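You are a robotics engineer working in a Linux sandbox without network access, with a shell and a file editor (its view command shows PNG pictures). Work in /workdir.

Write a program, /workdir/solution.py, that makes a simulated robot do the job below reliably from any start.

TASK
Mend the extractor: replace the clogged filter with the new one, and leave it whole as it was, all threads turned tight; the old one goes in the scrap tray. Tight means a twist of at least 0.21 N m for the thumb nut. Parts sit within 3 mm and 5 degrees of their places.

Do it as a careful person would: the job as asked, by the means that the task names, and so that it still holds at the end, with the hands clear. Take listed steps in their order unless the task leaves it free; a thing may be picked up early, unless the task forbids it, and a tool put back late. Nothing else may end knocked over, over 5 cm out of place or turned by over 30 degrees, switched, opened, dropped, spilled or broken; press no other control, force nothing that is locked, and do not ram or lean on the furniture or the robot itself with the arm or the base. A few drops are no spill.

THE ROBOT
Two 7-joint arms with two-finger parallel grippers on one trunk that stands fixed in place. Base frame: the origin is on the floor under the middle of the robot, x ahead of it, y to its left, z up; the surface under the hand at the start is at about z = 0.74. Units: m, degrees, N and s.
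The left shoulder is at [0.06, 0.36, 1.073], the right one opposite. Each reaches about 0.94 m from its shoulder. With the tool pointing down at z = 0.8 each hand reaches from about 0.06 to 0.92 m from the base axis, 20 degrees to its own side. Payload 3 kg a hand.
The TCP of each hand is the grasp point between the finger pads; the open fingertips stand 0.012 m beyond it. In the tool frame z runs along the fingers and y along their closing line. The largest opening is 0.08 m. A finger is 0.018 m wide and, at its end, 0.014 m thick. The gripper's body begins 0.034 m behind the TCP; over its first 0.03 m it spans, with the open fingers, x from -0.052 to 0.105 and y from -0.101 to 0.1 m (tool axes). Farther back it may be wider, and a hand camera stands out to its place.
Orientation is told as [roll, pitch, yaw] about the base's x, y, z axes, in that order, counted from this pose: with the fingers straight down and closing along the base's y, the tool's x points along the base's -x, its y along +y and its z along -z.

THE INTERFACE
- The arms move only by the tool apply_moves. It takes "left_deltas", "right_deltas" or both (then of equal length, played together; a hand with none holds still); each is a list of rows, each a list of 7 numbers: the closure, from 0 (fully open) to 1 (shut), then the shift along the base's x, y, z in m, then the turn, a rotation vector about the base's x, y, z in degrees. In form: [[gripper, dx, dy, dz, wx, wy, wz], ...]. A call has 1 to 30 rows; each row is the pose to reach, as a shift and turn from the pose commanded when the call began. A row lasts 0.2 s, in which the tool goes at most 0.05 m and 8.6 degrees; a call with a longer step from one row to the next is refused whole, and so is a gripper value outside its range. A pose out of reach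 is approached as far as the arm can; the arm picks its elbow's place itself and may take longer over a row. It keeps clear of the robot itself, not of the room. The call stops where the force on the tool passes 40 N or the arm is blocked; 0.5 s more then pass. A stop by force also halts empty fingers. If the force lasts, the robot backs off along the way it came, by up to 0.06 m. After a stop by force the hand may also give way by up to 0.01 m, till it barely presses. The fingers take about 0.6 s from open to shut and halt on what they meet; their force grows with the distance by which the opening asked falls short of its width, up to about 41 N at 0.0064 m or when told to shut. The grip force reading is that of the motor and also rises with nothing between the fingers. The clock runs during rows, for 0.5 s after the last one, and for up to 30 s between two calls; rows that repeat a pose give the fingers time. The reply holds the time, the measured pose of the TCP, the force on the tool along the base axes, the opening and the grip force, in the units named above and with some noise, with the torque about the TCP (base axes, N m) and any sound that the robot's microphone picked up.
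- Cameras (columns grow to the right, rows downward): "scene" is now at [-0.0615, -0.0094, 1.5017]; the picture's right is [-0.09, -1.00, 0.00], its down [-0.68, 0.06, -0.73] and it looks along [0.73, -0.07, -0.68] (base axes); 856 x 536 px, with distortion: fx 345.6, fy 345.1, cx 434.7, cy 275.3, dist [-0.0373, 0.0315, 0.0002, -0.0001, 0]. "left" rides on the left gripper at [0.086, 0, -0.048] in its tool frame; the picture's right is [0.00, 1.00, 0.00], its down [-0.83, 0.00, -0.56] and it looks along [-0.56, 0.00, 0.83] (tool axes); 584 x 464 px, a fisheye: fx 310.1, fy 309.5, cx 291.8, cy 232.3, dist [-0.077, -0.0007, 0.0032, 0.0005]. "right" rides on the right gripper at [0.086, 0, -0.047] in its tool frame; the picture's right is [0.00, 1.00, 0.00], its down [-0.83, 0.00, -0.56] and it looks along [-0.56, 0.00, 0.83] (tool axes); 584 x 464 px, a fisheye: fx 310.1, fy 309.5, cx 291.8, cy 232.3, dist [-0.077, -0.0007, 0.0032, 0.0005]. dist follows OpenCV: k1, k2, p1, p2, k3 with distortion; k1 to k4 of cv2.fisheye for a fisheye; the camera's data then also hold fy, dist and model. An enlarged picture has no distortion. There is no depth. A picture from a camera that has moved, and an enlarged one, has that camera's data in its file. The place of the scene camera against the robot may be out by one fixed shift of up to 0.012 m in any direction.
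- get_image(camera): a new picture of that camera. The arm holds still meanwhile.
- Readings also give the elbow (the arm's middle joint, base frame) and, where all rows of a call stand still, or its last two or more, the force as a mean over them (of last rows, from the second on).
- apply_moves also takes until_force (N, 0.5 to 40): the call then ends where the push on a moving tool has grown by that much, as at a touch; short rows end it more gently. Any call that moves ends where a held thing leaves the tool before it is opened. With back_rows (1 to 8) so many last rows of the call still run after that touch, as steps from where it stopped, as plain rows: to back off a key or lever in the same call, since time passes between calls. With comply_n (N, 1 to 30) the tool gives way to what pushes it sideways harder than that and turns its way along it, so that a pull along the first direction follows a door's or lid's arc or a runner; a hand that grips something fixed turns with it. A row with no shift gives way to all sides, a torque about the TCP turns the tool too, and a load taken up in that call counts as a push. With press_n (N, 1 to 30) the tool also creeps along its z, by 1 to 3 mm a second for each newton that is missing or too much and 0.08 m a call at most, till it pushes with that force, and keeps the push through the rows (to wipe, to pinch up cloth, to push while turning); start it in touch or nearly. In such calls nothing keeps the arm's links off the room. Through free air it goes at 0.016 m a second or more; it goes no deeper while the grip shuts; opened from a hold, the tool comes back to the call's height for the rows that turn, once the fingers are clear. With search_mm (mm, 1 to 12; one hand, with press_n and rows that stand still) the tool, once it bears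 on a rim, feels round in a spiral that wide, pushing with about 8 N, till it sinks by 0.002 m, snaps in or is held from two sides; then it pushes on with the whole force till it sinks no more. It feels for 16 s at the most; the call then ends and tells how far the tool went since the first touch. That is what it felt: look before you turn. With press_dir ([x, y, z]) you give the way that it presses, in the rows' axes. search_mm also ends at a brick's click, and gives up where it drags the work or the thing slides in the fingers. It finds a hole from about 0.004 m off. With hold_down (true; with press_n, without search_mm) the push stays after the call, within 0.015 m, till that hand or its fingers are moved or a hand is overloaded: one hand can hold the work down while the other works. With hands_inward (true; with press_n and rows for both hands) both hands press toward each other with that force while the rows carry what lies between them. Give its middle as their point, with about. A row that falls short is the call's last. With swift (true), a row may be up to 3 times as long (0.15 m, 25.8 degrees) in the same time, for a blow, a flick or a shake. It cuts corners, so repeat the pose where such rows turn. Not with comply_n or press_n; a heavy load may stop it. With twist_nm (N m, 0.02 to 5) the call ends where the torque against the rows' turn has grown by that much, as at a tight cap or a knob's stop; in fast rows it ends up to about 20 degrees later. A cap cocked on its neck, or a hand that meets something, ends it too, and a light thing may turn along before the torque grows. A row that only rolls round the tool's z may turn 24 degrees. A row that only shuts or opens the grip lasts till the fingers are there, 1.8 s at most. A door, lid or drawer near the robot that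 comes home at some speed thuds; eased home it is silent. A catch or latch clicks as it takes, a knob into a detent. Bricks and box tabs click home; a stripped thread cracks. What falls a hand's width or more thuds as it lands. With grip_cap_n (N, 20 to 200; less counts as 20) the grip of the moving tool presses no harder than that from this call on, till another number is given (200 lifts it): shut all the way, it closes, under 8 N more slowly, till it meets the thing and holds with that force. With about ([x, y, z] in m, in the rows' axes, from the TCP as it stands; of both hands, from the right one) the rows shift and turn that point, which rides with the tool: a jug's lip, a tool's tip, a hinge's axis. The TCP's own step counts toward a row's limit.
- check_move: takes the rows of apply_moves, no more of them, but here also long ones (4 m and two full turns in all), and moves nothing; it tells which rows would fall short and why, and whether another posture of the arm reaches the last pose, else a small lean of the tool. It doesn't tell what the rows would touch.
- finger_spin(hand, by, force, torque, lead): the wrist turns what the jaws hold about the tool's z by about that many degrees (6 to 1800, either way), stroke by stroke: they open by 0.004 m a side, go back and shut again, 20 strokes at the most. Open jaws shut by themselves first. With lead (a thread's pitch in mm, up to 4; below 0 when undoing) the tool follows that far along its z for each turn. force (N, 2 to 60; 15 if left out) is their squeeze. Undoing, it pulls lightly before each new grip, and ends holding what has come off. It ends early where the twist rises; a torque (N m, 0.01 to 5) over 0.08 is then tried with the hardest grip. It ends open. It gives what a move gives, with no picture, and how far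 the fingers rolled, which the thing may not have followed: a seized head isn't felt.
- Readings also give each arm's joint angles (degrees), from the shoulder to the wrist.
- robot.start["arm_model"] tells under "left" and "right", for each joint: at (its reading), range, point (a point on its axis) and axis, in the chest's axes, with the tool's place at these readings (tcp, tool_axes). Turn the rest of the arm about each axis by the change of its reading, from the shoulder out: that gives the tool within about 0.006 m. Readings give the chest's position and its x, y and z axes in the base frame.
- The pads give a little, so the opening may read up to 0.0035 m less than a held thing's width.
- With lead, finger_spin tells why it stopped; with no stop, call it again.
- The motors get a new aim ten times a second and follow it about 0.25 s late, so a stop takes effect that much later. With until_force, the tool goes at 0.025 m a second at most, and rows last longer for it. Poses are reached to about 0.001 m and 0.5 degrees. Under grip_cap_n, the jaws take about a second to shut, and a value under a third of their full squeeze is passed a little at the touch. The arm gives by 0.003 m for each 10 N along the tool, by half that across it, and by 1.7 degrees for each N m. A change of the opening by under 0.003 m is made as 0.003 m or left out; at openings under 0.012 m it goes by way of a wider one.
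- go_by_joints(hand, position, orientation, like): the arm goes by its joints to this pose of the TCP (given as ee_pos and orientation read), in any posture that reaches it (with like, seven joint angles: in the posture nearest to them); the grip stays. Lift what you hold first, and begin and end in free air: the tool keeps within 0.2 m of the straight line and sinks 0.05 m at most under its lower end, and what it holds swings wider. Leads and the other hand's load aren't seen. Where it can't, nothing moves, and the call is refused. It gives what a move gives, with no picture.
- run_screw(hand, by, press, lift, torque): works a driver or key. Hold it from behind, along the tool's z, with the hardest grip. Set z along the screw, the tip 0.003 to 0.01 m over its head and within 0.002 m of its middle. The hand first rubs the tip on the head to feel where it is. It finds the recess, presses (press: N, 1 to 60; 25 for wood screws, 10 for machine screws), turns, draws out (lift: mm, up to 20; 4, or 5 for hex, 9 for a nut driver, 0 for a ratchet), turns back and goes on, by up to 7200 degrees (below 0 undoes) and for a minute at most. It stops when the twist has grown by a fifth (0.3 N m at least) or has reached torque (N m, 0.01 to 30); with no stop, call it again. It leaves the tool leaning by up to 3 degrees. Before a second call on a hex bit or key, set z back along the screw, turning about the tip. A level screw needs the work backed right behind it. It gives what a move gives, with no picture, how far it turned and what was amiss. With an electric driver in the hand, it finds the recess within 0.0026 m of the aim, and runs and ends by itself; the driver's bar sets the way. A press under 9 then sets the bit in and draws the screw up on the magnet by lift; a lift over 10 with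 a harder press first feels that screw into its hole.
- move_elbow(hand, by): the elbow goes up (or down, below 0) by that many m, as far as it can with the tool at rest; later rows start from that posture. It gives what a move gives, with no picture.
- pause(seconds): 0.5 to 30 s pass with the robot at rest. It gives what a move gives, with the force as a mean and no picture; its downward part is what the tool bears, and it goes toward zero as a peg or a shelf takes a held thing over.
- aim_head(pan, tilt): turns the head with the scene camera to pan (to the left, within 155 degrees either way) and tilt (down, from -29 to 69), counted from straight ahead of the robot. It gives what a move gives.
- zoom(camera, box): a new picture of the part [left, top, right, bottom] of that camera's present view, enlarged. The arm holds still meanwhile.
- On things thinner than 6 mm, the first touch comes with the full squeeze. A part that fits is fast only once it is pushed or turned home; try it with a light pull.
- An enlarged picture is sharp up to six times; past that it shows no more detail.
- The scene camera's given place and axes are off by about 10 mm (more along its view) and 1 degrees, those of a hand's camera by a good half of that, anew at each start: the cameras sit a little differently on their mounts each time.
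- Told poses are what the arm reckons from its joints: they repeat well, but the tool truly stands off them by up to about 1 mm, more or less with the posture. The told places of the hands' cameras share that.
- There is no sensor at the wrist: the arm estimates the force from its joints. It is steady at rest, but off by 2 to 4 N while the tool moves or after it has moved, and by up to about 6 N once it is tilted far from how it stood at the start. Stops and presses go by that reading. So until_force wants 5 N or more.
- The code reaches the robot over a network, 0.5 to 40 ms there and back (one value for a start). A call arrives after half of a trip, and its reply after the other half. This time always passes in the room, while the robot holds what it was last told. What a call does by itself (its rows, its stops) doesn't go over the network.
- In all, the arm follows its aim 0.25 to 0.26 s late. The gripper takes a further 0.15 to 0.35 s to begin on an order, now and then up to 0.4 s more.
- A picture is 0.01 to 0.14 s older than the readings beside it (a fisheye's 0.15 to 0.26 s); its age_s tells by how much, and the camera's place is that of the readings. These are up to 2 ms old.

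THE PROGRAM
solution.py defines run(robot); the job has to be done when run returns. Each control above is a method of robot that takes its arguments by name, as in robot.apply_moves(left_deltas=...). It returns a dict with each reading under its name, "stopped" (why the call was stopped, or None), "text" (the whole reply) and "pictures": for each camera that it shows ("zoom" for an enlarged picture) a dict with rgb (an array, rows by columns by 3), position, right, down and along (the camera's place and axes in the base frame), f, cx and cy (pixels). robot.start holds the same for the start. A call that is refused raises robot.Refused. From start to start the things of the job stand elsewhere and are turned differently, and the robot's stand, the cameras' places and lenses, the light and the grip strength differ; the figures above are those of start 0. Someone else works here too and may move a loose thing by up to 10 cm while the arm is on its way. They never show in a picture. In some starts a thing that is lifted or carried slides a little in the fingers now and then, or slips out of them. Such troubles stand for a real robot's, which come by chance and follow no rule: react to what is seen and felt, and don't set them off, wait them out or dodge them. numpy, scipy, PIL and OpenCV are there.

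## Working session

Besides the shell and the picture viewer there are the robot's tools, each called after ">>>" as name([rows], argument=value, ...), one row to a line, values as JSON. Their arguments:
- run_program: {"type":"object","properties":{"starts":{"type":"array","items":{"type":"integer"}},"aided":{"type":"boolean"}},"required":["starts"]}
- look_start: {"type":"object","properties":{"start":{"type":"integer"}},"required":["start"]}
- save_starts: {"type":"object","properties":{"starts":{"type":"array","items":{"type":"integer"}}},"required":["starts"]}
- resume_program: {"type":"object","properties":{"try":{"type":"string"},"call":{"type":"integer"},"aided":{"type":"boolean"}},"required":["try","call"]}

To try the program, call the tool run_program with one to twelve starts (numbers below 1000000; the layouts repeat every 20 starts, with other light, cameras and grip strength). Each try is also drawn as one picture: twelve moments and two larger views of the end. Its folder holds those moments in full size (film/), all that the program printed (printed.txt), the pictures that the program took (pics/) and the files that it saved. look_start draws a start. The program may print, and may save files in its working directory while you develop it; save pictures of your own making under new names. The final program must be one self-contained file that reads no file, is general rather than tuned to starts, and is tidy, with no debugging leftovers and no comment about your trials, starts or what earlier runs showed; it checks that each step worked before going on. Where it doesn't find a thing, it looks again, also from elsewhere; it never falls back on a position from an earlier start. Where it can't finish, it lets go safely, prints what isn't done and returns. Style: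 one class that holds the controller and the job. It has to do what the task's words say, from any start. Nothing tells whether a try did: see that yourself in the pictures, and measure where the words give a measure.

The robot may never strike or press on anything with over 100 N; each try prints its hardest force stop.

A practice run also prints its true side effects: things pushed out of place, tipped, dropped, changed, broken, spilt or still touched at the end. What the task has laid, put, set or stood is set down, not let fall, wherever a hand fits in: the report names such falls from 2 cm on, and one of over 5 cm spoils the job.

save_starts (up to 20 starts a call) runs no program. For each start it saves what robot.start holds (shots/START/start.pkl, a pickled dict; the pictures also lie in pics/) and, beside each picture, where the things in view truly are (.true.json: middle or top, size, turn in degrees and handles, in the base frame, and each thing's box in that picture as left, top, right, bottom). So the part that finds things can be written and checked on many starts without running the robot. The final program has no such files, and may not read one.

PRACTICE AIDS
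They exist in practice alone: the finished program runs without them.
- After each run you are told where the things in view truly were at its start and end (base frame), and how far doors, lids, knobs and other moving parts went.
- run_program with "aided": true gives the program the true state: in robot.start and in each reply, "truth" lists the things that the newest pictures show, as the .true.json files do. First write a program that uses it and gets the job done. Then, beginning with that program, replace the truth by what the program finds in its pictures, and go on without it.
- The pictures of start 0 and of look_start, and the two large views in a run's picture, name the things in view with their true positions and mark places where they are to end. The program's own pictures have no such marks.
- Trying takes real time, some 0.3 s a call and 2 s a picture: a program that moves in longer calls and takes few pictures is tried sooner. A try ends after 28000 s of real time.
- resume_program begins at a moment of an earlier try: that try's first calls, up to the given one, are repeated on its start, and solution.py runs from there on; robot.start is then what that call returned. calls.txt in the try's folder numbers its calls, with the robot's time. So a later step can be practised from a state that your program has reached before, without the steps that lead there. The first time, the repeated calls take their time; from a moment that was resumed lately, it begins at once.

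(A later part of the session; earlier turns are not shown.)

View /workdir/pics/m1.png

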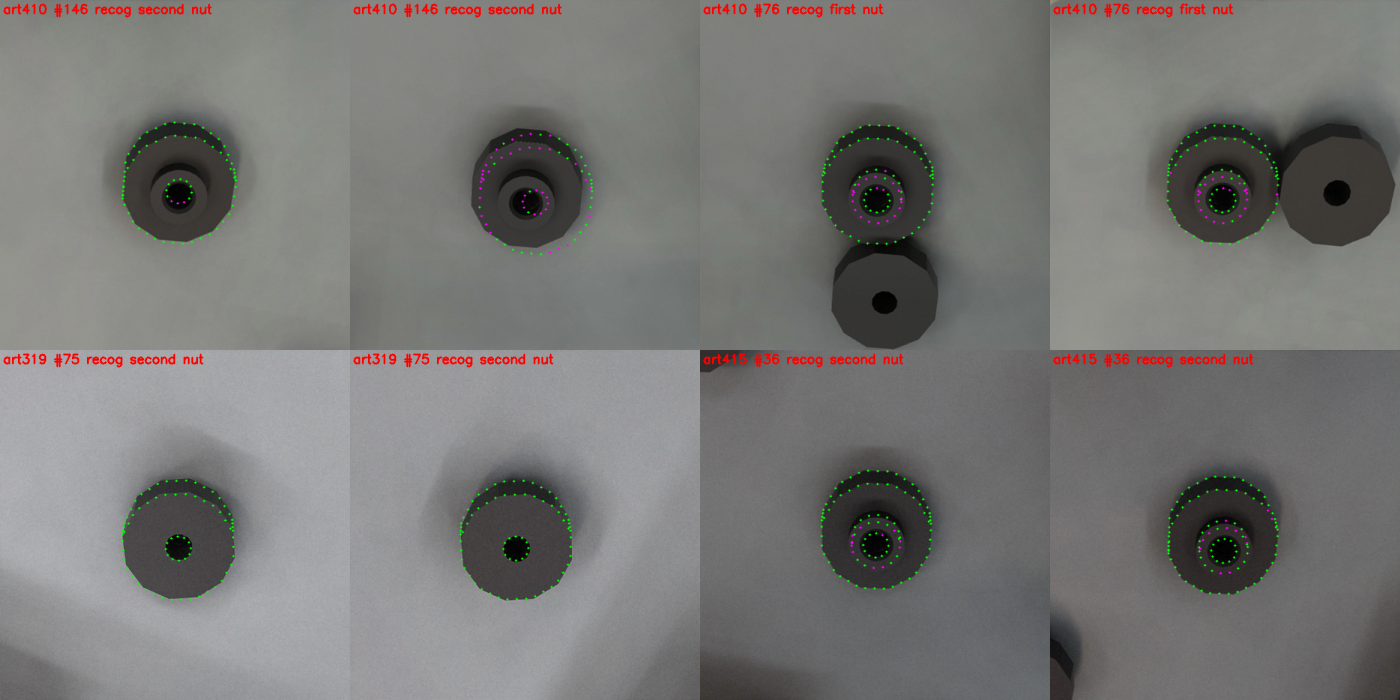

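```bash
cd /workdir; ls; wc -l src/*.py; cat dev/mk.sh; cat src/a_geom.py src/b_parts.py
```

```text
dev
lay.py
mont.py
pics
runs
shots
solution.py
src
start0
  187 src/a_geom.py
   72 src/b_parts.py
  118 src/c_vision.py
  117 src/d_search.py
   69 src/e_arm.py
  784 src/f_job.py
 1347 total
#!/bin/bash
# usage: dev/mk.sh [python lines]   -> dev solution.py ;  dev/mk.sh final -> clean one
cd /workdir
if [ "$1" = final ]; then cat src/*.py > solution.py; else { cat src/*.py dev/tail.py; printf '%s\n' "$@"; } > solution.py; fi
python3 -c "exec(open('solution.py').read())" && wc -l solution.py
"""Replace the clogged filter of a fume extractor with a two-armed robot.

Every part has a small solid model. The models are fitted to the edges in the pictures to tell
where things are, and the same solids keep grasps and paths clear. Poses are 4 x 4 matrices in the
base frame; a part's origin is the middle of its underside. Units: m, degrees, N and s.
"""
from collections import namedtuple
from contextlib import suppress
from functools import lru_cache
from itertools import product
from types import SimpleNamespace

import cv2
import numpy as np
from numpy.linalg import inv, norm
from scipy import ndimage
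from scipy.spatial.transform import Rotation

TABLE = 0.74
TRAVEL = TABLE + 0.19   # at this height an empty hand passes over everything of the job
SIDES = {"left": 1, "right": -1}
SHOULDERS = {hand: np.array([0.06, 0.36 * side, 1.073]) for hand, side in SIDES.items()}
POSTURE = [0, -20, 0, 135, 0, 60, 0]    # joint angles with the elbow over the line from shoulder to hand
SIGHT = 0.84            # so far from its shoulder a hand still gets a good look at a thing
WIDEST = 0.08           # the gripper's largest opening
SLACK = 0.013           # so much wider than a part the fingers open
GIVE = 1.7              # the degrees by which the arm gives for each N m
MOUNT_PLAY = (0.005, 0.005, 0.006, 0.6, 0.6, 0.6)   # how far a hand's camera may sit off its told place


# ---------------------------------------------------------------------------------------- geometry

def frame(position=(0, 0, 0), yaw=0.0, pitch=0.0, roll=0.0):
    pose = np.eye(4)
    pose[:3, :3] = Rotation.from_euler("xyz", [roll, pitch, yaw], degrees=True).as_matrix()
    pose[:3, 3] = position
    return pose


def moved(pose, shift=(0, 0, 0), turn=(0, 0, 0)):
    """The pose shifted, and turned about its own origin by a rotation vector, in base axes."""
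    result = pose.copy()
    result[:3, :3] = Rotation.from_rotvec(turn, degrees=True).as_matrix() @ pose[:3, :3]
    result[:3, 3] += shift
    return result


def raised(pose, height):
    return moved(pose, (0, 0, height))


def at_height(pose, z):
    return raised(pose, z - pose[2, 3])


def standing(pose):
    return frame((*pose[:2, 3], TABLE), heading(pose[:3, 0]))


def offset(start, end):
    """The shift and the rotation vector that lead from one pose to another."""
    turn = Rotation.from_matrix(end[:3, :3] @ start[:3, :3].T).as_rotvec(degrees=True)
    return end[:3, 3] - start[:3, 3], turn


def placed(pose, points):
    return np.asarray(points) @ pose[:3, :3].T + pose[:3, 3]


def unit(vectors):
    return vectors / np.maximum(norm(vectors, axis=-1, keepdims=True), 1e-12)


def wrapped(angle, period=360.0):
    return (angle + period / 2) % period - period / 2


def heading(vector):
    return np.degrees(np.arctan2(vector[1], vector[0]))


def off_route(points, start, end):
    """How far each point is from the straight way between two places, seen from above."""
    way, offsets = (end - start)[:2], (points - start)[..., :2]
    return norm(offsets - np.clip(offsets @ way / (way @ way + 1e-9), 0, 1)[..., None] * way, axis=-1)


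def tilt(pose):
    """The angle between the pose's z axis and straight up."""
    return np.degrees(np.arccos(np.clip(pose[2, 2], -1, 1)))


# ------------------------------------------------------------------------------------ solid models

Piece = namedtuple("Piece", "edges solids")


def circle(radius, corners=24, x=0.0):
    angles = np.arange(corners) * 2 * np.pi / corners
    return np.c_[x + radius * np.cos(angles), radius * np.sin(angles)]


def rectangle(length, width, x=0.0, y=0.0):
    return np.array([[1, 1], [-1, 1], [-1, -1], [1, -1]]) * [length / 2, width / 2] + [x, y]


def rounded(length, width, radius):
    corners = circle(radius)[1::2]
    return corners + np.sign(corners) * ([length / 2, width / 2] - corners.max(axis=0))


def edge(start, end, side_a, side_b, sharp, spacing):
    """Samples of an edge as rows of: point, direction, the normals of its two faces, sharpness."""
    count = max(1, round(norm(end - start) / spacing))
    return [np.r_[start + (end - start) * (i + 0.5) / count, unit(end - start), side_a, side_b, sharp]
            for i in range(count)]


def prism(outline, bottom, top, spacing=0.005, sharp=True):
    """A convex upright prism. Edges that are not sharp show only as part of its silhouette."""
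    up = np.array([0.0, 0.0, 1.0])
    low, high = (np.c_[outline, np.full(len(outline), z)] for z in (bottom, top))
    sides = unit(np.cross(np.roll(low, -1, axis=0) - low, up))
    edges = []
    for i in range(len(outline)):
        edges += edge(low[i - 1], low[i], sides[i - 1], -up, sharp, spacing)
        edges += edge(high[i - 1], high[i], sides[i - 1], up, sharp, spacing)
        edges += edge(low[i], high[i], sides[i - 1], sides[i], False, spacing)
    planes = np.vstack([np.c_[sides, -np.sum(sides * low, axis=1)], [0, 0, 1, -top], [0, 0, -1, bottom]])
    return Piece(edges, [planes])


def marking(outline, height, facing=1.0):
    """An outline on a level face, such as the mouth of a hole."""
    corners, normal = np.c_[outline, np.full(len(outline), height)], [0, 0, facing]
    edges = [row for i in range(len(corners))
             for row in edge(corners[i - 1], corners[i], normal, normal, True, 0.005)]
    return Piece(edges, [])


def model(*pieces, **traits):
    edges = np.array([row for piece in pieces for row in piece.edges])
    points = edges[:, :3]
    middle = (points.min(axis=0) + points.max(axis=0)) / 2
    return SimpleNamespace(points=points, directions=edges[:, 3:6], side_a=edges[:, 6:9], side_b=edges[:, 9:12],
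                           sharp=edges[:, 12] > 0, middle=middle, size=np.ptp(points, axis=0),
                           radius=norm(points - middle, axis=1).max(),
                           solids=[solid for piece in pieces for solid in piece.solids], **traits)


def solids_at(shape, pose):
    back = inv(pose)
    return [planes @ back for planes in shape.solids]


def distance_to(solids, points):
    """How far each point is at least from the nearest solid; negative inside."""
    result = np.full(points.shape[:-1], np.inf)
    for planes in solids:
        result = np.minimum(result, (points @ planes[:, :3].T + planes[:, 3]).max(axis=-1))
    return result


def clearance(shape, pose, obstacles):
    """The gap, up to 0.02 m, between a shape and the table or the obstacles: pairs of shape and pose."""
    gap = min(0.02, placed(pose, shape.points)[:, 2].min() - TABLE)
    for other, place in obstacles:
        between = inv(place) @ pose
        for body, points in ((other, placed(between, shape.points)), (shape, placed(inv(between), other.points))):
            near = np.all(abs(points - body.middle) < body.size / 2 + 0.02, axis=1)
            if near.any():
                gap = min(gap, distance_to(body.solids, points[near]).min())
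    return gap


def hidden(points, eye, solids):
    """Whether a solid stands between each point and the eye."""
    result = np.zeros(len(points), bool)
    for planes in solids:
        depth = points @ planes[:, :3].T + planes[:, 3] + 0.0003
        rate = (eye - points) @ planes[:, :3].T + 1e-12
        crossing = -depth / rate
        enters = np.where(rate < 0, crossing, 0.0).max(axis=1, initial=0.003)
        leaves = np.where(rate > 0, crossing, 1.0).min(axis=1, initial=1.0)
        result |= enters < leaves
    return result

# --------------------------------------------------------------------------------------- the parts

def tint(rgb, hue):
    """How clearly each pixel has a strong colour of this hue, from 0 to 1."""
    hues, saturation, value = cv2.split(cv2.cvtColor(rgb / 255, cv2.COLOR_RGB2HSV))
    return (np.clip(2.5 - abs(wrapped(hues - hue)) / 7, 0, 1) * np.clip((saturation - 0.4) / 0.25, 0, 1)
            * np.clip((value - 0.15) / 0.15, 0, 1))


def darkness(rgb):
    """How much darker each pixel is than the table, from 0 to 1."""
    value = rgb.max(axis=2) + 1
    return np.clip(np.log(np.percentile(value, 75) / value), 0, 1).astype(np.float32)


def turns(count, flip=None):
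    """The turns about the z axis in so many steps; with flip, also upside down about that height."""
    spins = [frame(yaw=360 * i / count) for i in range(count)]
    return spins + ([] if flip is None else [frame((0, 0, 2 * flip), roll=180) @ spin for spin in spins])


STUDS = {"first nut": -0.055, "second nut": 0.055}
KNOB, PLATE = circle(0.014, 12), rectangle(0.136, 0.058)
NUT_WIDTH = 0.0265

# The coarse search goes by hull and colour, and cannot tell the lookalikes of a pose apart. The twins of a
# pose are the same to every eye. The grips go by their width; the fingers close along a grip's y axis.
# A thing counts as found where the share of its edges that show is at least its proof.
NUT = model(prism(KNOB, 0.005, 0.015, 0.0025), prism(circle(0.006, 16), 0, 0.005, 0.0025),
            marking(circle(0.0032, 12), 0.015), marking(circle(0.0032, 12), 0, -1),
            hull=model(prism(KNOB, 0.005, 0.015)), colour=darkness, lookalikes=turns(1, 0.01), twins=turns(12),
            grips={NUT_WIDTH: frame((0, 0, 0.01), 15)}, proof=0.68)
COVER = model(prism(PLATE, 0, 0.005), prism(rectangle(0.047, 0.0135), 0.005, 0.023, 0.003, sharp=False),
              hull=model(prism(PLATE, 0, 0.005, 0.014)), colour=lambda rgb: tint(rgb, 45),
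              lookalikes=turns(1, 0.0025), twins=turns(2),
              grips={0.013: frame((0, 0, 0.0145)), 0.0465: frame((0, -0.007, 0.018), 90)}, proof=0.6)
FILTER = model(prism(circle(0.028, 36), 0, 0.002), prism(circle(0.028, 36), 0.058, 0.06),
               prism(circle(0.0269, 36), 0.002, 0.058, 0.003, sharp=False),
               marking(circle(0.0146), 0.06), marking(circle(0.0146), 0, -1),
               hull=model(prism(circle(0.028, 16), 0, 0.06, 0.013)), colour=darkness, lookalikes=turns(1),
               twins=turns(24, 0.03), grips={0.055: frame((0, 0, 0.043))}, proof=0.58)
BODY = model(prism(rectangle(0.151, 0.106), 0.001, 0.047, 0.015, sharp=False),
             prism(circle(0.0317, 36), 0.048, 0.0535),
             *[prism(circle(0.006, 16, x), 0.048, 0.108, 0.004) for x in STUDS.values()],
             *[prism(circle(0.003, 16, x), 0.108, 0.1225, 0.001, sharp=False) for x in STUDS.values()],
             hull=model(prism(circle(0.0317, 16), 0.048, 0.0535, 0.01)), colour=darkness,
             lookalikes=turns(36)[:18], twins=turns(2), proof=0.45)
WALLS = model(*[prism(rectangle(0.125, 0.003, y=y), 0.003, 0.0295) for y in (-0.058, 0.058)],
              *[prism(rectangle(0.003, 0.105, x=x), 0.003, 0.0295) for x in (-0.068, 0.068)])
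TRAY = model(Piece(prism(rounded(0.1395, 0.1196, 0.008), 0.003, 0.0296, sharp=False).edges, WALLS.solids),
             hull=model(prism(rectangle(0.139, 0.119), 0, 0.03, 0.02)), colour=lambda rgb: tint(rgb, 0),
             lookalikes=turns(4)[:2], twins=turns(2), proof=0.55)
SHAPES = {"extractor": BODY, "scrap tray": TRAY, "cover": COVER, "old filter": FILTER, "new filter": FILTER,
          **dict.fromkeys(STUDS, NUT)}

# Where the parts sit in the whole extractor.
ASSEMBLY = {"extractor": frame(), "old filter": frame((0, 0, 0.048)), "cover": frame((0, 0, 0.108)),
            **{nut: frame((x, 0, 0.113)) for nut, x in STUDS.items()}}

# Where each part is to be put on its holder, how deep it slides in, and how far off it may be set and may sit.
Seat = namedtuple("Seat", "holder pose depth play tolerance")
SEATS = {"old filter": Seat("scrap tray", frame((0, 0, 0.004)), 0.002, 0.008, 0.05),
         "new filter": Seat("extractor", ASSEMBLY["old filter"], 0.0055, 0.002, 0.003),
         "cover": Seat("extractor", ASSEMBLY["cover"], 0.016, 0.002, 0.003),
         **{nut: Seat("extractor", raised(ASSEMBLY[nut], 0.006), 0.005, 0.0013, 0.003) for nut in STUDS}}

LEAD = 0.001 / 360      # of the studs, for each degree
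THREAD = 6 * 360        # from the first bite of a nut to the cover
BEARING = 0.004         # so far below a nut the hand aims, to press on it with about 10 N
TIGHT = 0.21            # the least twist that the nuts need
```

```bash
cd /workdir; cat src/c_vision.py src/d_search.py
```

```text
# ------------------------------------------------------------------------------------------ vision

def told_pose(picture):
    pose = np.eye(4)
    pose[:3] = np.column_stack([picture[key] for key in ("right", "down", "along", "position")])
    return pose


def make_view(picture, mount, blockers=()):
    """A picture made ready for fitting; mount is the camera's true pose in its told frame."""
    told = told_pose(picture)
    rgb = cv2.GaussianBlur(np.asarray(picture["rgb"], np.float32), (0, 0), 1.1)
    level = cv2.GaussianBlur(rgb.mean(axis=2), (0, 0), 6)[..., None] + 25
    slopes = [cv2.Sobel(rgb, -1, dx, 1 - dx, scale=1 / 8) / level for dx in (1, 0)]
    grain = np.median(norm(slopes[0][::4, ::4], axis=2))
    return SimpleNamespace(lens=picture, rgb=rgb, slopes=slopes, faint=max(0.010, 2.8 * grain),
                           told=told, pose=told @ mount, blockers=list(blockers))


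def project(lens, camera, points):
    local = (np.asarray(points) - camera[:3, 3]) @ camera[:3, :3]
    flat = local[..., :2] / np.maximum(local[..., 2:], 1e-3)
    if "dist" in lens:
        k, radius = lens["dist"], np.maximum(norm(flat, axis=-1, keepdims=True), 1e-9)
        if lens["model"] == "fisheye":
            angle = np.arctan(radius)
            flat = flat * angle / radius * np.polyval([k[3], k[2], k[1], k[0], 1], angle ** 2)
        else:
            flat = flat * np.polyval([k[4], k[1], k[0], 1], np.minimum(radius, 1.7) ** 2)
    return flat * [lens["f"], lens.get("fy", lens["f"])] + [lens["cx"], lens["cy"]]


def in_picture(view, pixels):
    rows, columns = view.rgb.shape[:2]
    return np.all((pixels > 4) & (pixels < [columns - 5, rows - 5]), axis=-1)


def sample(image, pixels):
    return cv2.remap(image, pixels.astype(np.float32), None, cv2.INTER_LINEAR, borderMode=cv2.BORDER_REPLICATE)


def match_edges(view, shape, pose, window, solids):
    """For each edge sample that should show, the edge of the picture within a window across it."""
    eye = view.pose[:3, 3]
    to_eye = placed(inv(pose), eye) - shape.points
    front_a, front_b = (np.sum(side * to_eye, axis=1) > 0 for side in (shape.side_a, shape.side_b))
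    index = np.flatnonzero((front_a ^ front_b) | (shape.sharp & front_a))
    points = placed(pose, shape.points[index])
    pixels = project(view.lens, view.pose, points)
    shown = in_picture(view, pixels) & ~hidden(points, eye, solids_at(shape, pose) + solids + view.blockers)
    if not shown.any():
        return None
    index, points, pixels = index[shown], points[shown], pixels[shown]
    ahead = placed(pose, shape.points[index] + 1e-4 * shape.directions[index])
    along = unit(project(view.lens, view.pose, ahead) - pixels)
    across = along[:, ::-1] * [1, -1]
    scale = view.lens["f"] / norm(points - eye, axis=1)
    span = np.maximum(window * scale, 2.0)
    steps = np.linspace(-1, 1, 21)
    probes = pixels[:, None] + (span[:, None] * steps)[..., None] * across[:, None]
    slope_x, slope_y = (sample(slope, probes) for slope in view.slopes)
    strength, askew = (norm(slope_x * way[:, None, :1] + slope_y * way[:, None, 1:], axis=2)
                       for way in (across, along))
    before, here, after = strength[:, :-2], strength[:, 1:-1], strength[:, 2:]
    peaks = (here > before) & (here >= after) & (here > view.faint) & (here > 2 * askew[:, 1:-1])
    best = np.arange(len(index)), np.argmax(peaks * np.sqrt(here) * (1 - 0.7 * steps[1:-1] ** 2), axis=1)
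    between = 0.5 * (before[best] - after[best]) / np.minimum(before[best] + after[best] - 2 * here[best], -1e-9)
    shift = (steps[1:-1][best[1]] + 0.1 * np.clip(between, -0.5, 0.5)) * span
    return SimpleNamespace(view=view, points=shape.points[index], across=across, scale=scale,
                           targets=pixels + shift[:, None] * across, found=peaks[best],
                           weights=peaks[best] * np.minimum(here[best] / (4 * view.faint), 1.0))


def fit_edges(views, shape, start, freedom, solids=(), windows=(0.004, 0.0025, 0.0015, 0.001), mount=None):
    """Draw a model onto the edges of the views.

    freedom tells how far each shift and turn may stray from the start. If the camera's mount is
    given, it is fitted too. Of the edges that should show, support is the share that does, and evidence
    weighs those that do against those that don't.
    """
    spread = np.r_[freedom, MOUNT_PLAY if mount is not None else []]
    change = np.zeros(len(spread))

    def apply(values):
        values = values * spread
        fitted = None if mount is None else moved(mount, values[6:9], values[9:])
        if fitted is not None:
            for view in views:
                view.pose = view.told @ fitted
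        return moved(start, values[:3], values[3:6]), fitted

    def match(window):
        pose = apply(change)[0]
        return [m for m in (match_edges(view, shape, pose, window, list(solids)) for view in views) if m]

    def misses(values):
        pose = apply(values)[0]
        return np.concatenate([np.sum((project(m.view.lens, m.view.pose, placed(pose, m.points)) - m.targets)
                                      * m.across, axis=1) / m.scale for m in matches])

    for window in windows:
        matches = match(window)
        if not matches:
            break
        miss = misses(change)
        slopes = np.column_stack([(misses(change + 1e-3 * axis) - miss) / 1e-3 for axis in np.eye(len(change))])
        weights, step = np.concatenate([m.weights for m in matches]), np.zeros(len(change))
        for tolerance in window * np.array([1.0, 0.5, 0.3, 0.2, 0.2]):
            weighted = slopes.T * weights / (1 + ((miss + slopes @ step) / tolerance) ** 2) / window ** 2
            step = np.linalg.solve(weighted @ slopes + np.eye(len(change)), -weighted @ miss - change)
        change += step
    found = np.concatenate([np.zeros(0)] + [m.found for m in match(0.0007)])
    pose, mount = apply(change)
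    return SimpleNamespace(pose=pose, mount=mount, edges=len(found), support=found.sum() / (len(found) + 4),
                           evidence=np.sum(found - 0.4))


def edge_distances(view):
    """For each of eight directions, how far each pixel is from an edge that faces that way."""
    slope_x, slope_y = (slope.mean(axis=2) for slope in view.slopes)
    faint, facing = np.hypot(slope_x, slope_y) < view.faint, heading((slope_x, slope_y))
    return np.array([cv2.distanceTransform(np.uint8(faint | (abs(wrapped(facing - angle, 180)) > 18)), cv2.DIST_L2, 3)
                     for angle in np.arange(0, 180, 22.5)])


def outline_scores(view, colours, distances, shape, poses, margin):
    """For each pose, how much of the hull's outline runs along edges, with more of the colour inside than outside.

    Mere darkness tells less than a strong colour, so there the edges count for more.
    """
    hull, weight = shape.hull, 5 if shape.colour is darkness else 0.5
    to_eye = np.einsum("nji,nj->ni", poses[:, :3, :3], view.pose[:3, 3] - poses[:, :3, 3])
    front_a, front_b = (to_eye @ side.T > np.sum(side * hull.points, axis=1) for side in (hull.side_a, hull.side_b))
    which, index = np.nonzero(front_a ^ front_b)
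    outward = unit(np.cross(hull.directions[index], to_eye[which] - hull.points[index]))
    outward *= margin * np.sign(np.sum(outward * (hull.side_a + hull.side_b)[index], axis=1, keepdims=True))
    probes = hull.points[index] + np.array([-outward, outward])
    pixels = project(view.lens, view.pose, np.einsum("nij,knj->kni", poses[which, :3, :3], probes) + poses[which, :3, 3])
    shown = in_picture(view, pixels).all(axis=0)
    columns, rows = np.moveaxis(np.rint(pixels * shown[:, None]).astype(int), -1, 0)
    blur = 2 * round(0.8 * margin * view.lens["f"] / np.median(norm(to_eye, axis=1))) + 1
    inside, outside = cv2.blur(colours, (blur, blur))[rows, columns]
    across = pixels[1] - pixels[0]
    to_edge = distances[np.rint(heading(across.T) / 22.5).astype(int) % 8, sum(rows) // 2, sum(columns) // 2]
    scores = np.tanh(2.5 * (inside - outside)) + 0.3 * inside + weight * (1 - to_edge / norm(across / 2, axis=1)).clip(0)
    return np.bincount(which, shown * scores, len(poses)) / np.bincount(which, minlength=len(poses)).clip(1)


def seed_poses(view, colours, shape, rests, heights, rng, count=12000):
    """Random poses that put the shape where the view has its colour."""
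    lens, chances = view.lens, colours.ravel().astype(float) + 1e-9
    rows, columns = np.unravel_index(rng.choice(len(chances), count, p=chances / chances.sum()), colours.shape)
    rays = np.c_[columns - lens["cx"], rows - lens["cy"], np.full(count, lens["f"])] @ view.pose[:3, :3].T
    angles = np.c_[rng.uniform(0, 360, count), rng.choice(rests, count), rng.uniform(0, 360, count)]
    poses = np.tile(np.eye(4), (count, 1, 1))
    poses[:, :3, :3] = Rotation.from_euler("zyz", angles, degrees=True).as_matrix()
    depth = (poses[:, 2, :3] @ (shape.hull.middle - shape.points[::5]).T).max(axis=1)
    rise = TABLE + depth + rng.choice(heights, count) - view.pose[2, 3]
    middles = view.pose[:3, 3] + rays * (rise / np.minimum(rays[:, 2], -1e-6))[:, None]
    poses[:, :3, 3] = middles - poses[:, :3, :3] @ shape.hull.middle
    return poses


def spread_out(shape, poses, count, alike=1):
    """The first so many of the poses, with no more than a few alike at one place."""
    chosen, places = [], np.zeros((0, 3))
    for pose in poses:
        place = placed(pose, shape.middle)
        if np.sum(norm(places - place, axis=1) < 0.6 * shape.radius) < alike:
            chosen, places = [*chosen, pose], np.vstack([places, place])
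        if len(chosen) == count:
            break
    return chosen


def search(views, shape, allowed, rng, rests=(0,), heights=(0,)):
    """The poses at which the shape's outline stands out most, best first.

    allowed tells where the shape's middle may be; rests are the tilts and heights the heights above the
    table to start from. With a choice of these, the climb changes them too.
    """
    hull, maps = shape.hull, [(view, shape.colour(view.rgb), edge_distances(view)) for view in views]

    def middles(poses):
        return poses[:, :3, :3] @ hull.middle + poses[:, :3, 3]

    def scored(poses, margin):
        return sum(outline_scores(*seen, shape, poses, margin) for seen in maps)

    poses = np.concatenate([seed_poses(view, colours, shape, rests, heights, rng) for view, colours, _ in maps])
    poses = poses[allowed(middles(poses))]
    if not len(poses):
        return []
    poses = np.array(spread_out(hull, poses[np.argsort(-scored(poses, 0.25 * hull.radius))], 100, 5))
    loose = np.array([1, 1, len(heights) > 1, len(rests) > 1, len(rests) > 1, 1])
    for size in (0.25, 0.2, 0.15, 0.15, 0.1, 0.1, 0.07, 0.07, 0.05, 0.05):
        trials = np.repeat(poses, 24, axis=0)
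        steps = size * loose * rng.normal(size=(len(trials), 6)) * rng.uniform(0.1, 1, (len(trials), 1))
        steps[::24] = 0
        places = middles(trials) + steps[:, :3] * hull.radius
        trials[:, :3, :3] = Rotation.from_rotvec(1.5 * steps[:, 3:]).as_matrix() @ trials[:, :3, :3]
        trials[:, :3, 3] = places - trials[:, :3, :3] @ hull.middle
        scores = scored(trials, max(size * hull.radius, 0.0015)).reshape(-1, 24)
        poses, scores = trials[24 * np.arange(len(poses)) + scores.argmax(axis=1)], scores.max(axis=1)
    poses = poses[np.argsort(-scores)]
    return spread_out(hull, poses[allowed(middles(poses))], 8, 2)


def has_colour(views, shape, pose, solids):
    """Whether the shape's colour shows where it should. Of a filter, only the ends need to be dark."""
    points = placed(pose, shape.hull.middle + 0.7 * (shape.hull.points - shape.hull.middle))
    shares = [0.0]
    for view in views:
        pixels = project(view.lens, view.pose, points)
        shown = in_picture(view, pixels) & ~hidden(points, view.pose[:3, 3], solids + view.blockers)
        shares += list(sample(shape.colour(view.rgb), pixels[None])[0, shown])
    return np.mean(shares) >= 0.5 * (pose[2, 2] ** 2 if shape is FILTER else shape is not BODY)


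def bare_table(view, spots, cell):
    """For a grid of spots on the table, how far the bare table top reaches all around each."""
    pixels = project(view.lens, view.pose, spots)
    shown = in_picture(view, pixels)
    shade = np.log(cv2.medianBlur(sample(view.rgb, pixels), 3) + 10)
    plain = shown & (cv2.morphologyEx(shade, cv2.MORPH_GRADIENT, np.ones((3, 3))).max(axis=2) < 0.12)
    patches = ndimage.label(plain)[0]
    largest = patches == np.argmax(np.bincount(patches.ravel(), plain.ravel()))
    change = shade - np.median(shade[largest], axis=0)
    bare = largest & (np.ptp(change, axis=2) < 0.2) & (abs(change.mean(axis=2)) < 0.5)
    specks = ndimage.label(~bare)[0]
    bare |= np.bincount(specks.ravel())[specks] * cell ** 2 < 0.02 ** 2
    return ndimage.distance_transform_edt(np.pad(bare, 1))[1:-1, 1:-1] * cell
```

```bash
cd /workdir; cat src/e_arm.py; sed -n 1,330p src/f_job.py
```

```text
# ----------------------------------------------------------------------------------------- the arms

DOWN = np.diag([-1.0, 1.0, -1.0, 1.0])


def tool_pose(position=(0, 0, 0), yaw=0.0, pitch=0.0):
    """The fingers point down; a pitch about their closing line tips the camera's side up."""
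    return frame(position, yaw) @ DOWN @ frame(pitch=pitch)


def aloft(tool):
    return at_height(tool, max(tool[2, 3], TRAVEL))


@lru_cache
def hand_model(opening):
    """The hand in the tool frame; seen is the part of it that shows in its own camera."""
    seen = [prism(rectangle(width, thickness, y=side * (opening / 2 + gap + thickness / 2)), back, front, 0.007)
            for side in (-1, 1) for width, thickness, gap, back, front in
            ((0.018, 0.014, 0, -0.006, 0.012), (0.02, 0.026, 0.004, -0.018, -0.006), (0.022, 0.026, 0.014, -0.034, -0.018))]
    seen.append(prism(rectangle(0.064, 0.206), -0.13, -0.034, 0.015))
    return model(*seen, prism(rectangle(0.146, 0.044, x=0.018), -0.1, -0.0435, 0.015),
                 prism(rectangle(0.03, 0.044, x=0.097), -0.1, -0.06, 0.015),
                 prism(circle(0.09, 8), -0.28, -0.13, 0.05), seen=model(*seen))


def wrist(hand, tool):
    """About where the forearm ends: behind the hand, and off its axis toward the elbow."""
    behind, axis = placed(tool, (0, 0, -0.207)), tool[:3, 2]
    to_elbow = (SHOULDERS[hand] - behind) / 2 + [0, 0, 0.2]
    return behind + 0.088 * unit(to_elbow - to_elbow @ axis * axis)


def easy_yaw(hand, point):
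    """The tool's yaw at which the last joint is in the middle of its range."""
    return heading(point - SHOULDERS[hand]) - 45 * SIDES[hand]


def yaw_of(hand, tool):
    """The tool's yaw, counted the way round that the last joint can take."""
    _, _, z, w = Rotation.from_matrix((tool @ DOWN)[:3, :3]).as_quat()
    easy = easy_yaw(hand, wrist(hand, tool))
    return easy + wrapped(2 * heading((w, z)) - easy)


def stretch(hand, points):
    return norm(points[..., :2] - SHOULDERS[hand][:2], axis=-1)


def glide(hand, start, end, step, turn):
    """Poses from one to another, no more than a step and a turn apart."""
    ends = []
    for tool in (start, end):
        yaw = yaw_of(hand, tool)
        ends.append(np.r_[tool[:3, 3], yaw, offset(tool_pose(yaw=yaw), tool)[1]])
    way = ends[1] - ends[0]
    count = int(max(norm(way[:3]) / step, (abs(way[3]) + norm(way[4:])) / turn)) + 1
    return [moved(tool_pose(state[:3], state[3]), turn=state[4:]) for state in np.linspace(*ends, count + 1)[1:]]


def as_rows(start, poses, openings):
    rows, last = [], np.zeros(3)
    for pose, opening in zip(poses, openings):
        shift, turn = offset(start, pose)
        last = min(turn, turn - 360 * unit(turn), key=lambda way: norm(way - last))
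        rows.append(np.r_[1 - opening / WIDEST, shift, last].tolist())
    return rows


# ------------------------------------------------------------------------------------------ the job

CELL = 0.005
SPOTS = np.dstack(np.broadcast_arrays(*np.ogrid[0.25:1.1:CELL, -0.65:0.65:CELL], TABLE))
ANYHOW = (0.01, 0.01, 0.01, 12, 12, 12)         # how far a fit may stray in each shift and turn
LEVEL = (0.01, 0.01, 0.01, 0, 0, 8)
STANDING = (0.01, 0.01, 0, 0, 0, 8)
IN_FINGERS = (0.005, 0.0005, 0.005, 0.5, 10, 0.5)
TUMBLED = dict(rests=(0, 0, 30, 60, 90, 90, 120, 150, 180), heights=np.arange(-0.08, 0.13, 0.004).clip(0))
ROUGH = (0.008, 0.006, 0.004, 0.003)            # windows for a fit from a poor start


class ExtractorRepair:
    """Controls the robot and does the job. One hand works at a time while the other rests.

    A step that does not work out raises RuntimeError; it is then tried again from a new look.
    """

    def __init__(self, robot):
        self.robot = robot
        self.readings = dict(robot.start)
        self.lenses = robot.start["pictures"]
        self.cameras = {hand: inv(self.measured(hand)) @ told_pose(self.lenses[hand]) for hand in SIDES}
        self.mounts = {camera: np.eye(4) for camera in self.lenses}
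        self.rng = np.random.default_rng(0)
        self.hand = "left"
        self.aim = self.tool                        # the pose last commanded
        self.opening = WIDEST
        self.held = None                            # the grasp on the part in the fingers
        self.room = None                            # how far the bare table reaches around each of the SPOTS
        self.corners = SPOTS[[0, -1], [0, -1], :2]  # of the open part of the table, before walls and clutter
        self.poses = {}                             # where each thing was last seen
        self.lost = set()                           # the things that are no longer there
        self.parked, self.seated = set(), set()
        self.threaded = dict.fromkeys(STUDS, THREAD)    # how far each nut is turned onto its stud
        self.tight = set()

    # ---- the steps of the job

    def run(self):
        for _ in range(3):
            try:
                self.repair()
                break
            except RuntimeError as trouble:
                print(f"Setback: {trouble}.")
                self.let_go()
        with suppress(RuntimeError):
            self.rest()
        undone = [f"the {name} is not in its place" for name in SEATS if name not in self.seated]
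        undone += [f"the {nut} is not tightened" for nut in STUDS if nut not in self.tight]
        print("Not done: " + "; ".join(undone) + "." if undone else "The filter is replaced.")

    def repair(self):
        """Do what is still undone."""
        if self.room is None:
            self.survey()
        if "cover" not in self.seated or any(self.is_trapped(nut) for nut in STUDS):
            self.open_up()
        self.bring("old filter", to_seat=True)
        for nut in STUDS:
            if nut not in self.seated:
                self.bring(nut)
        for name in ("new filter", "cover"):
            self.bring(name, to_seat=True)
        for nut in STUDS:
            self.bring(nut, to_seat=True)
        for nut in reversed(STUDS):
            if nut not in self.tight:
                self.retry(self.screw_on, nut)
        self.use_hand_for(self.poses["old filter"][:3, 3])
        for name in ("scrap tray", "old filter"):
            self.locate(name)
        if not self.is_seated("old filter"):
            self.seated.discard("old filter")
            self.bring("old filter", to_seat=True)

    def open_up(self):
        for nut in STUDS:
            if self.threaded[nut] is not None:
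                self.retry(self.unscrew, nut)
            try:
                self.bring(nut)
            except RuntimeError:
                if not self.is_trapped(nut):
                    raise
        self.bring("cover")

    def is_trapped(self, nut):
        """Whether a loose nut may lie under the cover."""
        return self.threaded[nut] is None and nut not in self.parked and (
            nut in self.lost or self.poses[nut][2, 3] < self.poses["cover"][2, 3] - 0.01)

    def retry(self, step, *arguments, tries=3):
        for attempt in range(1, tries + 1):
            try:
                return step(*arguments)
            except RuntimeError as trouble:
                self.let_go()
                if attempt == tries:
                    raise
                print(f"Trying again: {trouble}.")

    def let_go(self):
        """Set down whatever is held, and take the hand clear."""
        with suppress(RuntimeError):
            if self.held:
                self.put(*self.choose([self.held], to_seat=False)[1:])
        with suppress(RuntimeError):
            if self.held:
                self.move(at_height(self.aim, TABLE + 0.015), step=0.01, until_force=7)
        self.held = None
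        with suppress(RuntimeError):
            self.set_fingers(self.reading("gripper_width") + 0.01)
            self.move(aloft(self.aim))

    # ---- moving the hand

    def reading(self, name):
        return self.readings[f"{self.hand}_{name}"]

    def measured(self, hand):
        return frame(self.readings[f"{hand}_ee_pos"], *self.readings[f"{hand}_orientation"][::-1]) @ DOWN

    @property
    def tool(self):
        return self.measured(self.hand)

    def call(self, control, **arguments):
        """Use a control of the robot, keep its readings, and notice if the held part has slipped out."""
        try:
            reply = control(**arguments)
        except self.robot.Refused as refusal:
            raise RuntimeError(f"a call was refused ({refusal})") from refusal
        self.readings.update(reply)
        if reply["stopped"]:
            self.aim = self.tool
        return reply

    def check_grip(self, stopped=None):
        if self.held and (self.reading("gripper_width") < 0.003 or "left the tool" in (stopped or "")):
            name = self.held.name
            self.poses[name], self.held = self.tool @ self.held.pose, None
            self.lost.add(name)
            raise RuntimeError(f"the {name} slipped out of the fingers")

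    def play(self, poses, openings=None, **options):
        """Run the hand through the poses, a row for each. Returns why it stopped, if it did."""
        openings = openings or [self.opening] * len(poses)
        for first in range(0, len(poses), 30):
            batch = slice(first, first + 30)
            rows = as_rows(self.aim, poses[batch], openings[batch])
            self.aim, self.opening = poses[batch][-1], openings[batch][-1]
            stopped = self.call(self.robot.apply_moves, **{f"{self.hand}_deltas": rows}, **options)["stopped"]
            self.check_grip(stopped)
            shift, turn = offset(self.aim, self.tool)
            if stopped or norm(shift) > 0.012 or norm(turn) > 5:
                self.aim = self.tool
                return (stopped or "the hand fell short").split(";")[0]
        return None

    def move(self, *goals, step=0.04, turn=8.0, **options):
        legs = zip((self.aim, *goals), goals)
        stopped = self.play([pose for leg in legs for pose in glide(self.hand, *leg, step, turn)], **options)
        if stopped:
            raise RuntimeError(stopped)

    def set_fingers(self, opening):
        self.play([self.aim], [min(opening, WIDEST)])

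    def settle(self):
        for _ in range(6):
            before = self.tool
            self.check_grip(self.call(self.robot.pause, seconds=0.5)["stopped"])
            shift, turn = offset(before, self.tool)
            if norm(shift) < 0.00025 and norm(turn) < 0.2:
                break
        self.aim = self.tool

    def move_exactly(self, goal):
        for _ in range(4):
            self.move(goal, step=0.008)
            self.settle()
            shift, turn = offset(self.tool, goal)
            if norm(shift[:2]) < 0.0003 and abs(shift[2]) < 0.0006 and norm(turn) < 0.35:
                break

    def swing(self, goal):
        """Take the empty hand high up and on to the goal by the joints, into a posture with the elbow upright."""
        self.move(at_height(self.aim, max(self.aim[2, 3], TRAVEL + 0.07)))
        self.call(self.robot.go_by_joints, hand=self.hand, position=goal[:3, 3].tolist(),
                  orientation=[0, 0, float(wrapped(yaw_of(self.hand, goal)))], like=POSTURE)
        self.aim = self.tool

    def travel(self, goal, opening=WIDEST):
        """Take the empty hand up, over everything and down to the goal."""
        if self.aim[2, 3] < TRAVEL - 0.005:
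            self.move(aloft(self.aim))
        if abs(self.reading("joint angles")[2]) > 65:
            self.swing(tool_pose((0.55, 0.25 * SIDES[self.hand], TRAVEL + 0.1)))
        self.opening = opening
        self.move(aloft(goal), aloft(goal), goal)

    def rest(self):
        goal = tool_pose((0.3, 0.38 * SIDES[self.hand], 1.12))
        if norm(offset(self.aim, goal)[0]) > 0.01:
            self.swing(goal)

    def use(self, hand):
        if hand != self.hand:
            self.rest()
            self.hand = hand
            self.aim = self.tool

    def use_hand_for(self, point, goal=None):
        """Take the hand that reaches a point, and best a goal too."""
        def strain(hand):
            there, onward = stretch(hand, point), stretch(hand, point if goal is None else goal)
            return 10 * max(there - 0.785, 0) + max(there, onward, 0.72) - 0.02 * (hand == self.hand)
        self.use(min(SIDES, key=strain))

    # ---- looking

    def obstacles(self, but):
        return [(SHAPES[name], pose) for name, pose in self.poses.items()
                if name != but and name not in self.lost and not (self.held and name == self.held.name)]

    def solids(self, but):
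        return [solid for shape, pose in self.obstacles(but) for solid in solids_at(shape, pose)]

    def zoom(self, camera, middle, half, blockers=()):
        middle = np.clip(middle, half, np.array(self.lenses[camera]["rgb"].shape[1::-1]) - half)
        box = np.rint(np.r_[middle - half, middle + half]).astype(int).tolist()
        picture = self.call(self.robot.zoom, camera=camera, box=box)["pictures"]["zoom"]
        return make_view(picture, self.mounts[camera], blockers)

    def look(self, point, radius):
        """The hand's view of what lies within a radius of a point."""
        lens, camera = self.lenses[self.hand], self.tool @ self.cameras[self.hand] @ self.mounts[self.hand]
        blockers = solids_at(hand_model(round(self.reading("gripper_width"), 3)).seen, self.tool)
        half = np.clip(lens["f"] * radius / norm(point - camera[:3, 3]), 40, 180)
        return self.zoom(self.hand, project(lens, camera, point), half, blockers)

    def look_from(self, point, radius, yaw, height=TRAVEL):
        """Look at a point from above, as near as the arm reaches; yaw counts from the arm's own direction."""
        shoulder = SHOULDERS[self.hand]
        place = shoulder[:2] + unit((point - shoulder)[:2]) * np.clip(stretch(self.hand, point) - 0.01, 0.33, 0.75)
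        place = np.clip(place, self.corners[0] + [0, 0.18], self.corners[1] - [0.07, 0.18])
        self.travel(tool_pose((*place, height), heading(point - shoulder) + yaw * SIDES[self.hand]))
        self.settle()
        return self.look(point, radius)

    def look_around(self, point, radius, yaws, height=TRAVEL):
        now = (yaw_of(self.hand, self.aim) - heading(point - SHOULDERS[self.hand])) * SIDES[self.hand]
        return [self.look_from(point, radius, yaw, height) for yaw in sorted(yaws, reverse=bool(now > np.mean(yaws)))]

    def overviews(self):
        """Views of the table from the head with the arms out of the way: ahead, then to each side."""
        for pan in (0, 25, -25):
            self.rest()
            self.call(self.robot.aim_head, pan=pan, tilt=46)
            self.call(self.robot.pause, seconds=1)
            yield self.zoom("scene", (self.lenses["scene"]["cx"], self.lenses["scene"]["cy"]), 225)

    def fits(self, name, views, starts, freedom, **options):
        """The fits of a thing from these starts that could be it, best first."""
        shape, solids = SHAPES[name], self.solids(name)
        fits = [fit_edges(views, shape, start, freedom, solids, **options) for start in starts]
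        fits = [fit for fit in fits if fit.support > 0.45 and fit.edges > 20
                and (name not in SEATS or distance_to(solids, placed(fit.pose, shape.hull.middle)) > -0.001)
                and has_colour(views, shape, fit.pose, solids)]
        return sorted(fits, key=lambda fit: -fit.evidence)

    def candidates(self, name, views, **options):
        solids = self.solids(name) if name in SEATS else []

        def allowed(points):
            seen = np.any([~hidden(points, view.pose[:3, 3], solids + view.blockers) for view in views], axis=0)
            on_table = np.all((points[:, :2] > self.corners[0]) & (points[:, :2] < self.corners[1]), axis=1)
            in_sight = np.min([stretch(hand, points) for hand in SIDES], axis=0) < SIGHT + 0.04
            return seen & on_table & in_sight & (points[:, 2] > TABLE) & (distance_to(solids, points) > -0.001)
        return search(views, SHAPES[name], allowed, self.rng, **options)

    def spot(self, name, view, height=0.0):
        """Where a thing that stands upright at about this height is in one view, if it is there."""
        fits = self.fits(name, [view], self.candidates(name, [view], heights=(height,)), LEVEL, windows=ROUGH)
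        return fits[0].pose if fits else None

    def matches(self, name, views, guess=None):
        """The fits of a thing in two views from a guess, or else from a search. A loose part may lie any way up."""
        shape, loose = SHAPES[name], name in SEATS
        starts = self.candidates(name, views, **(TUMBLED if loose else {})) if guess is None else [guess]
        starts = [(start if loose else standing(start)) @ alike for start in starts for alike in shape.lookalikes]
        return self.fits(name, views, starts, ANYHOW if loose else STANDING)

    def recognise(self, name, views, guess):
        """The exact pose of a thing in two close views, if it is there."""
        shape, fits = SHAPES[name], self.matches(name, views, guess)
        if not fits or fits[0].support < shape.proof + 0.1:
            fits += self.matches(name, views)
        if not fits:
            return None
        pose, freedom = max(fits, key=lambda fit: fit.evidence).pose, ANYHOW
        askew = np.degrees(np.cross(pose[:3, 2], [0, 0, np.sign(pose[2, 2])]))
        if norm(askew) < 3:
            pose, freedom = moved(pose, turn=askew), LEVEL
        if tilt(pose) < 1 and pose[2, 3] < TABLE + 0.0025:
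            pose, freedom = standing(pose), STANDING
        fit = max((fit_edges(views, shape, moved(pose, (*aside, 0)), freedom, self.solids(name), (0.0015, 0.001, 0.001))
                   for aside in [(0, 0), *circle(0.002, 5)]), key=lambda fit: fit.evidence)
        if fit.support < shape.proof or clearance(shape, fit.pose, self.obstacles(name)) > 0.011 and tilt(fit.pose) > 1:
            return None
        return raised(fit.pose, max(TABLE - placed(fit.pose, shape.points)[:, 2].min(), 0))

    def recognise_covered(self, name, views, guess):
        """The extractor's pose by the cover, which hides most of it, and then by what shows of itself."""
        cover = self.recognise("cover", views, guess @ ASSEMBLY["cover"])
        if cover is None or abs(cover[2, 3] - self.seat_of("cover")[2, 3]) > 0.004:
            return self.recognise(name, views, guess)
        return fit_edges(views, BODY, standing(cover), STANDING, self.solids(name), (0.002, 0.0015, 0.001, 0.001)).pose

    def riders(self, name):
        """The parts that lie on or in the extractor or the tray, with their poses in its frame."""
        poses = {part: inv(self.poses[name]) @ self.poses[part] for part in SEATS if part not in self.lost}
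        return {part: pose for part, pose in poses.items()
                if name not in SEATS and np.all(abs(pose[:2, 3]) < SHAPES[name].size[:2] / 2)}

    def guesses(self, name, riders):
        """Places to look for a thing: where it was, under what it bears, around there, and what the head sees."""
        last = self.poses[name]
```

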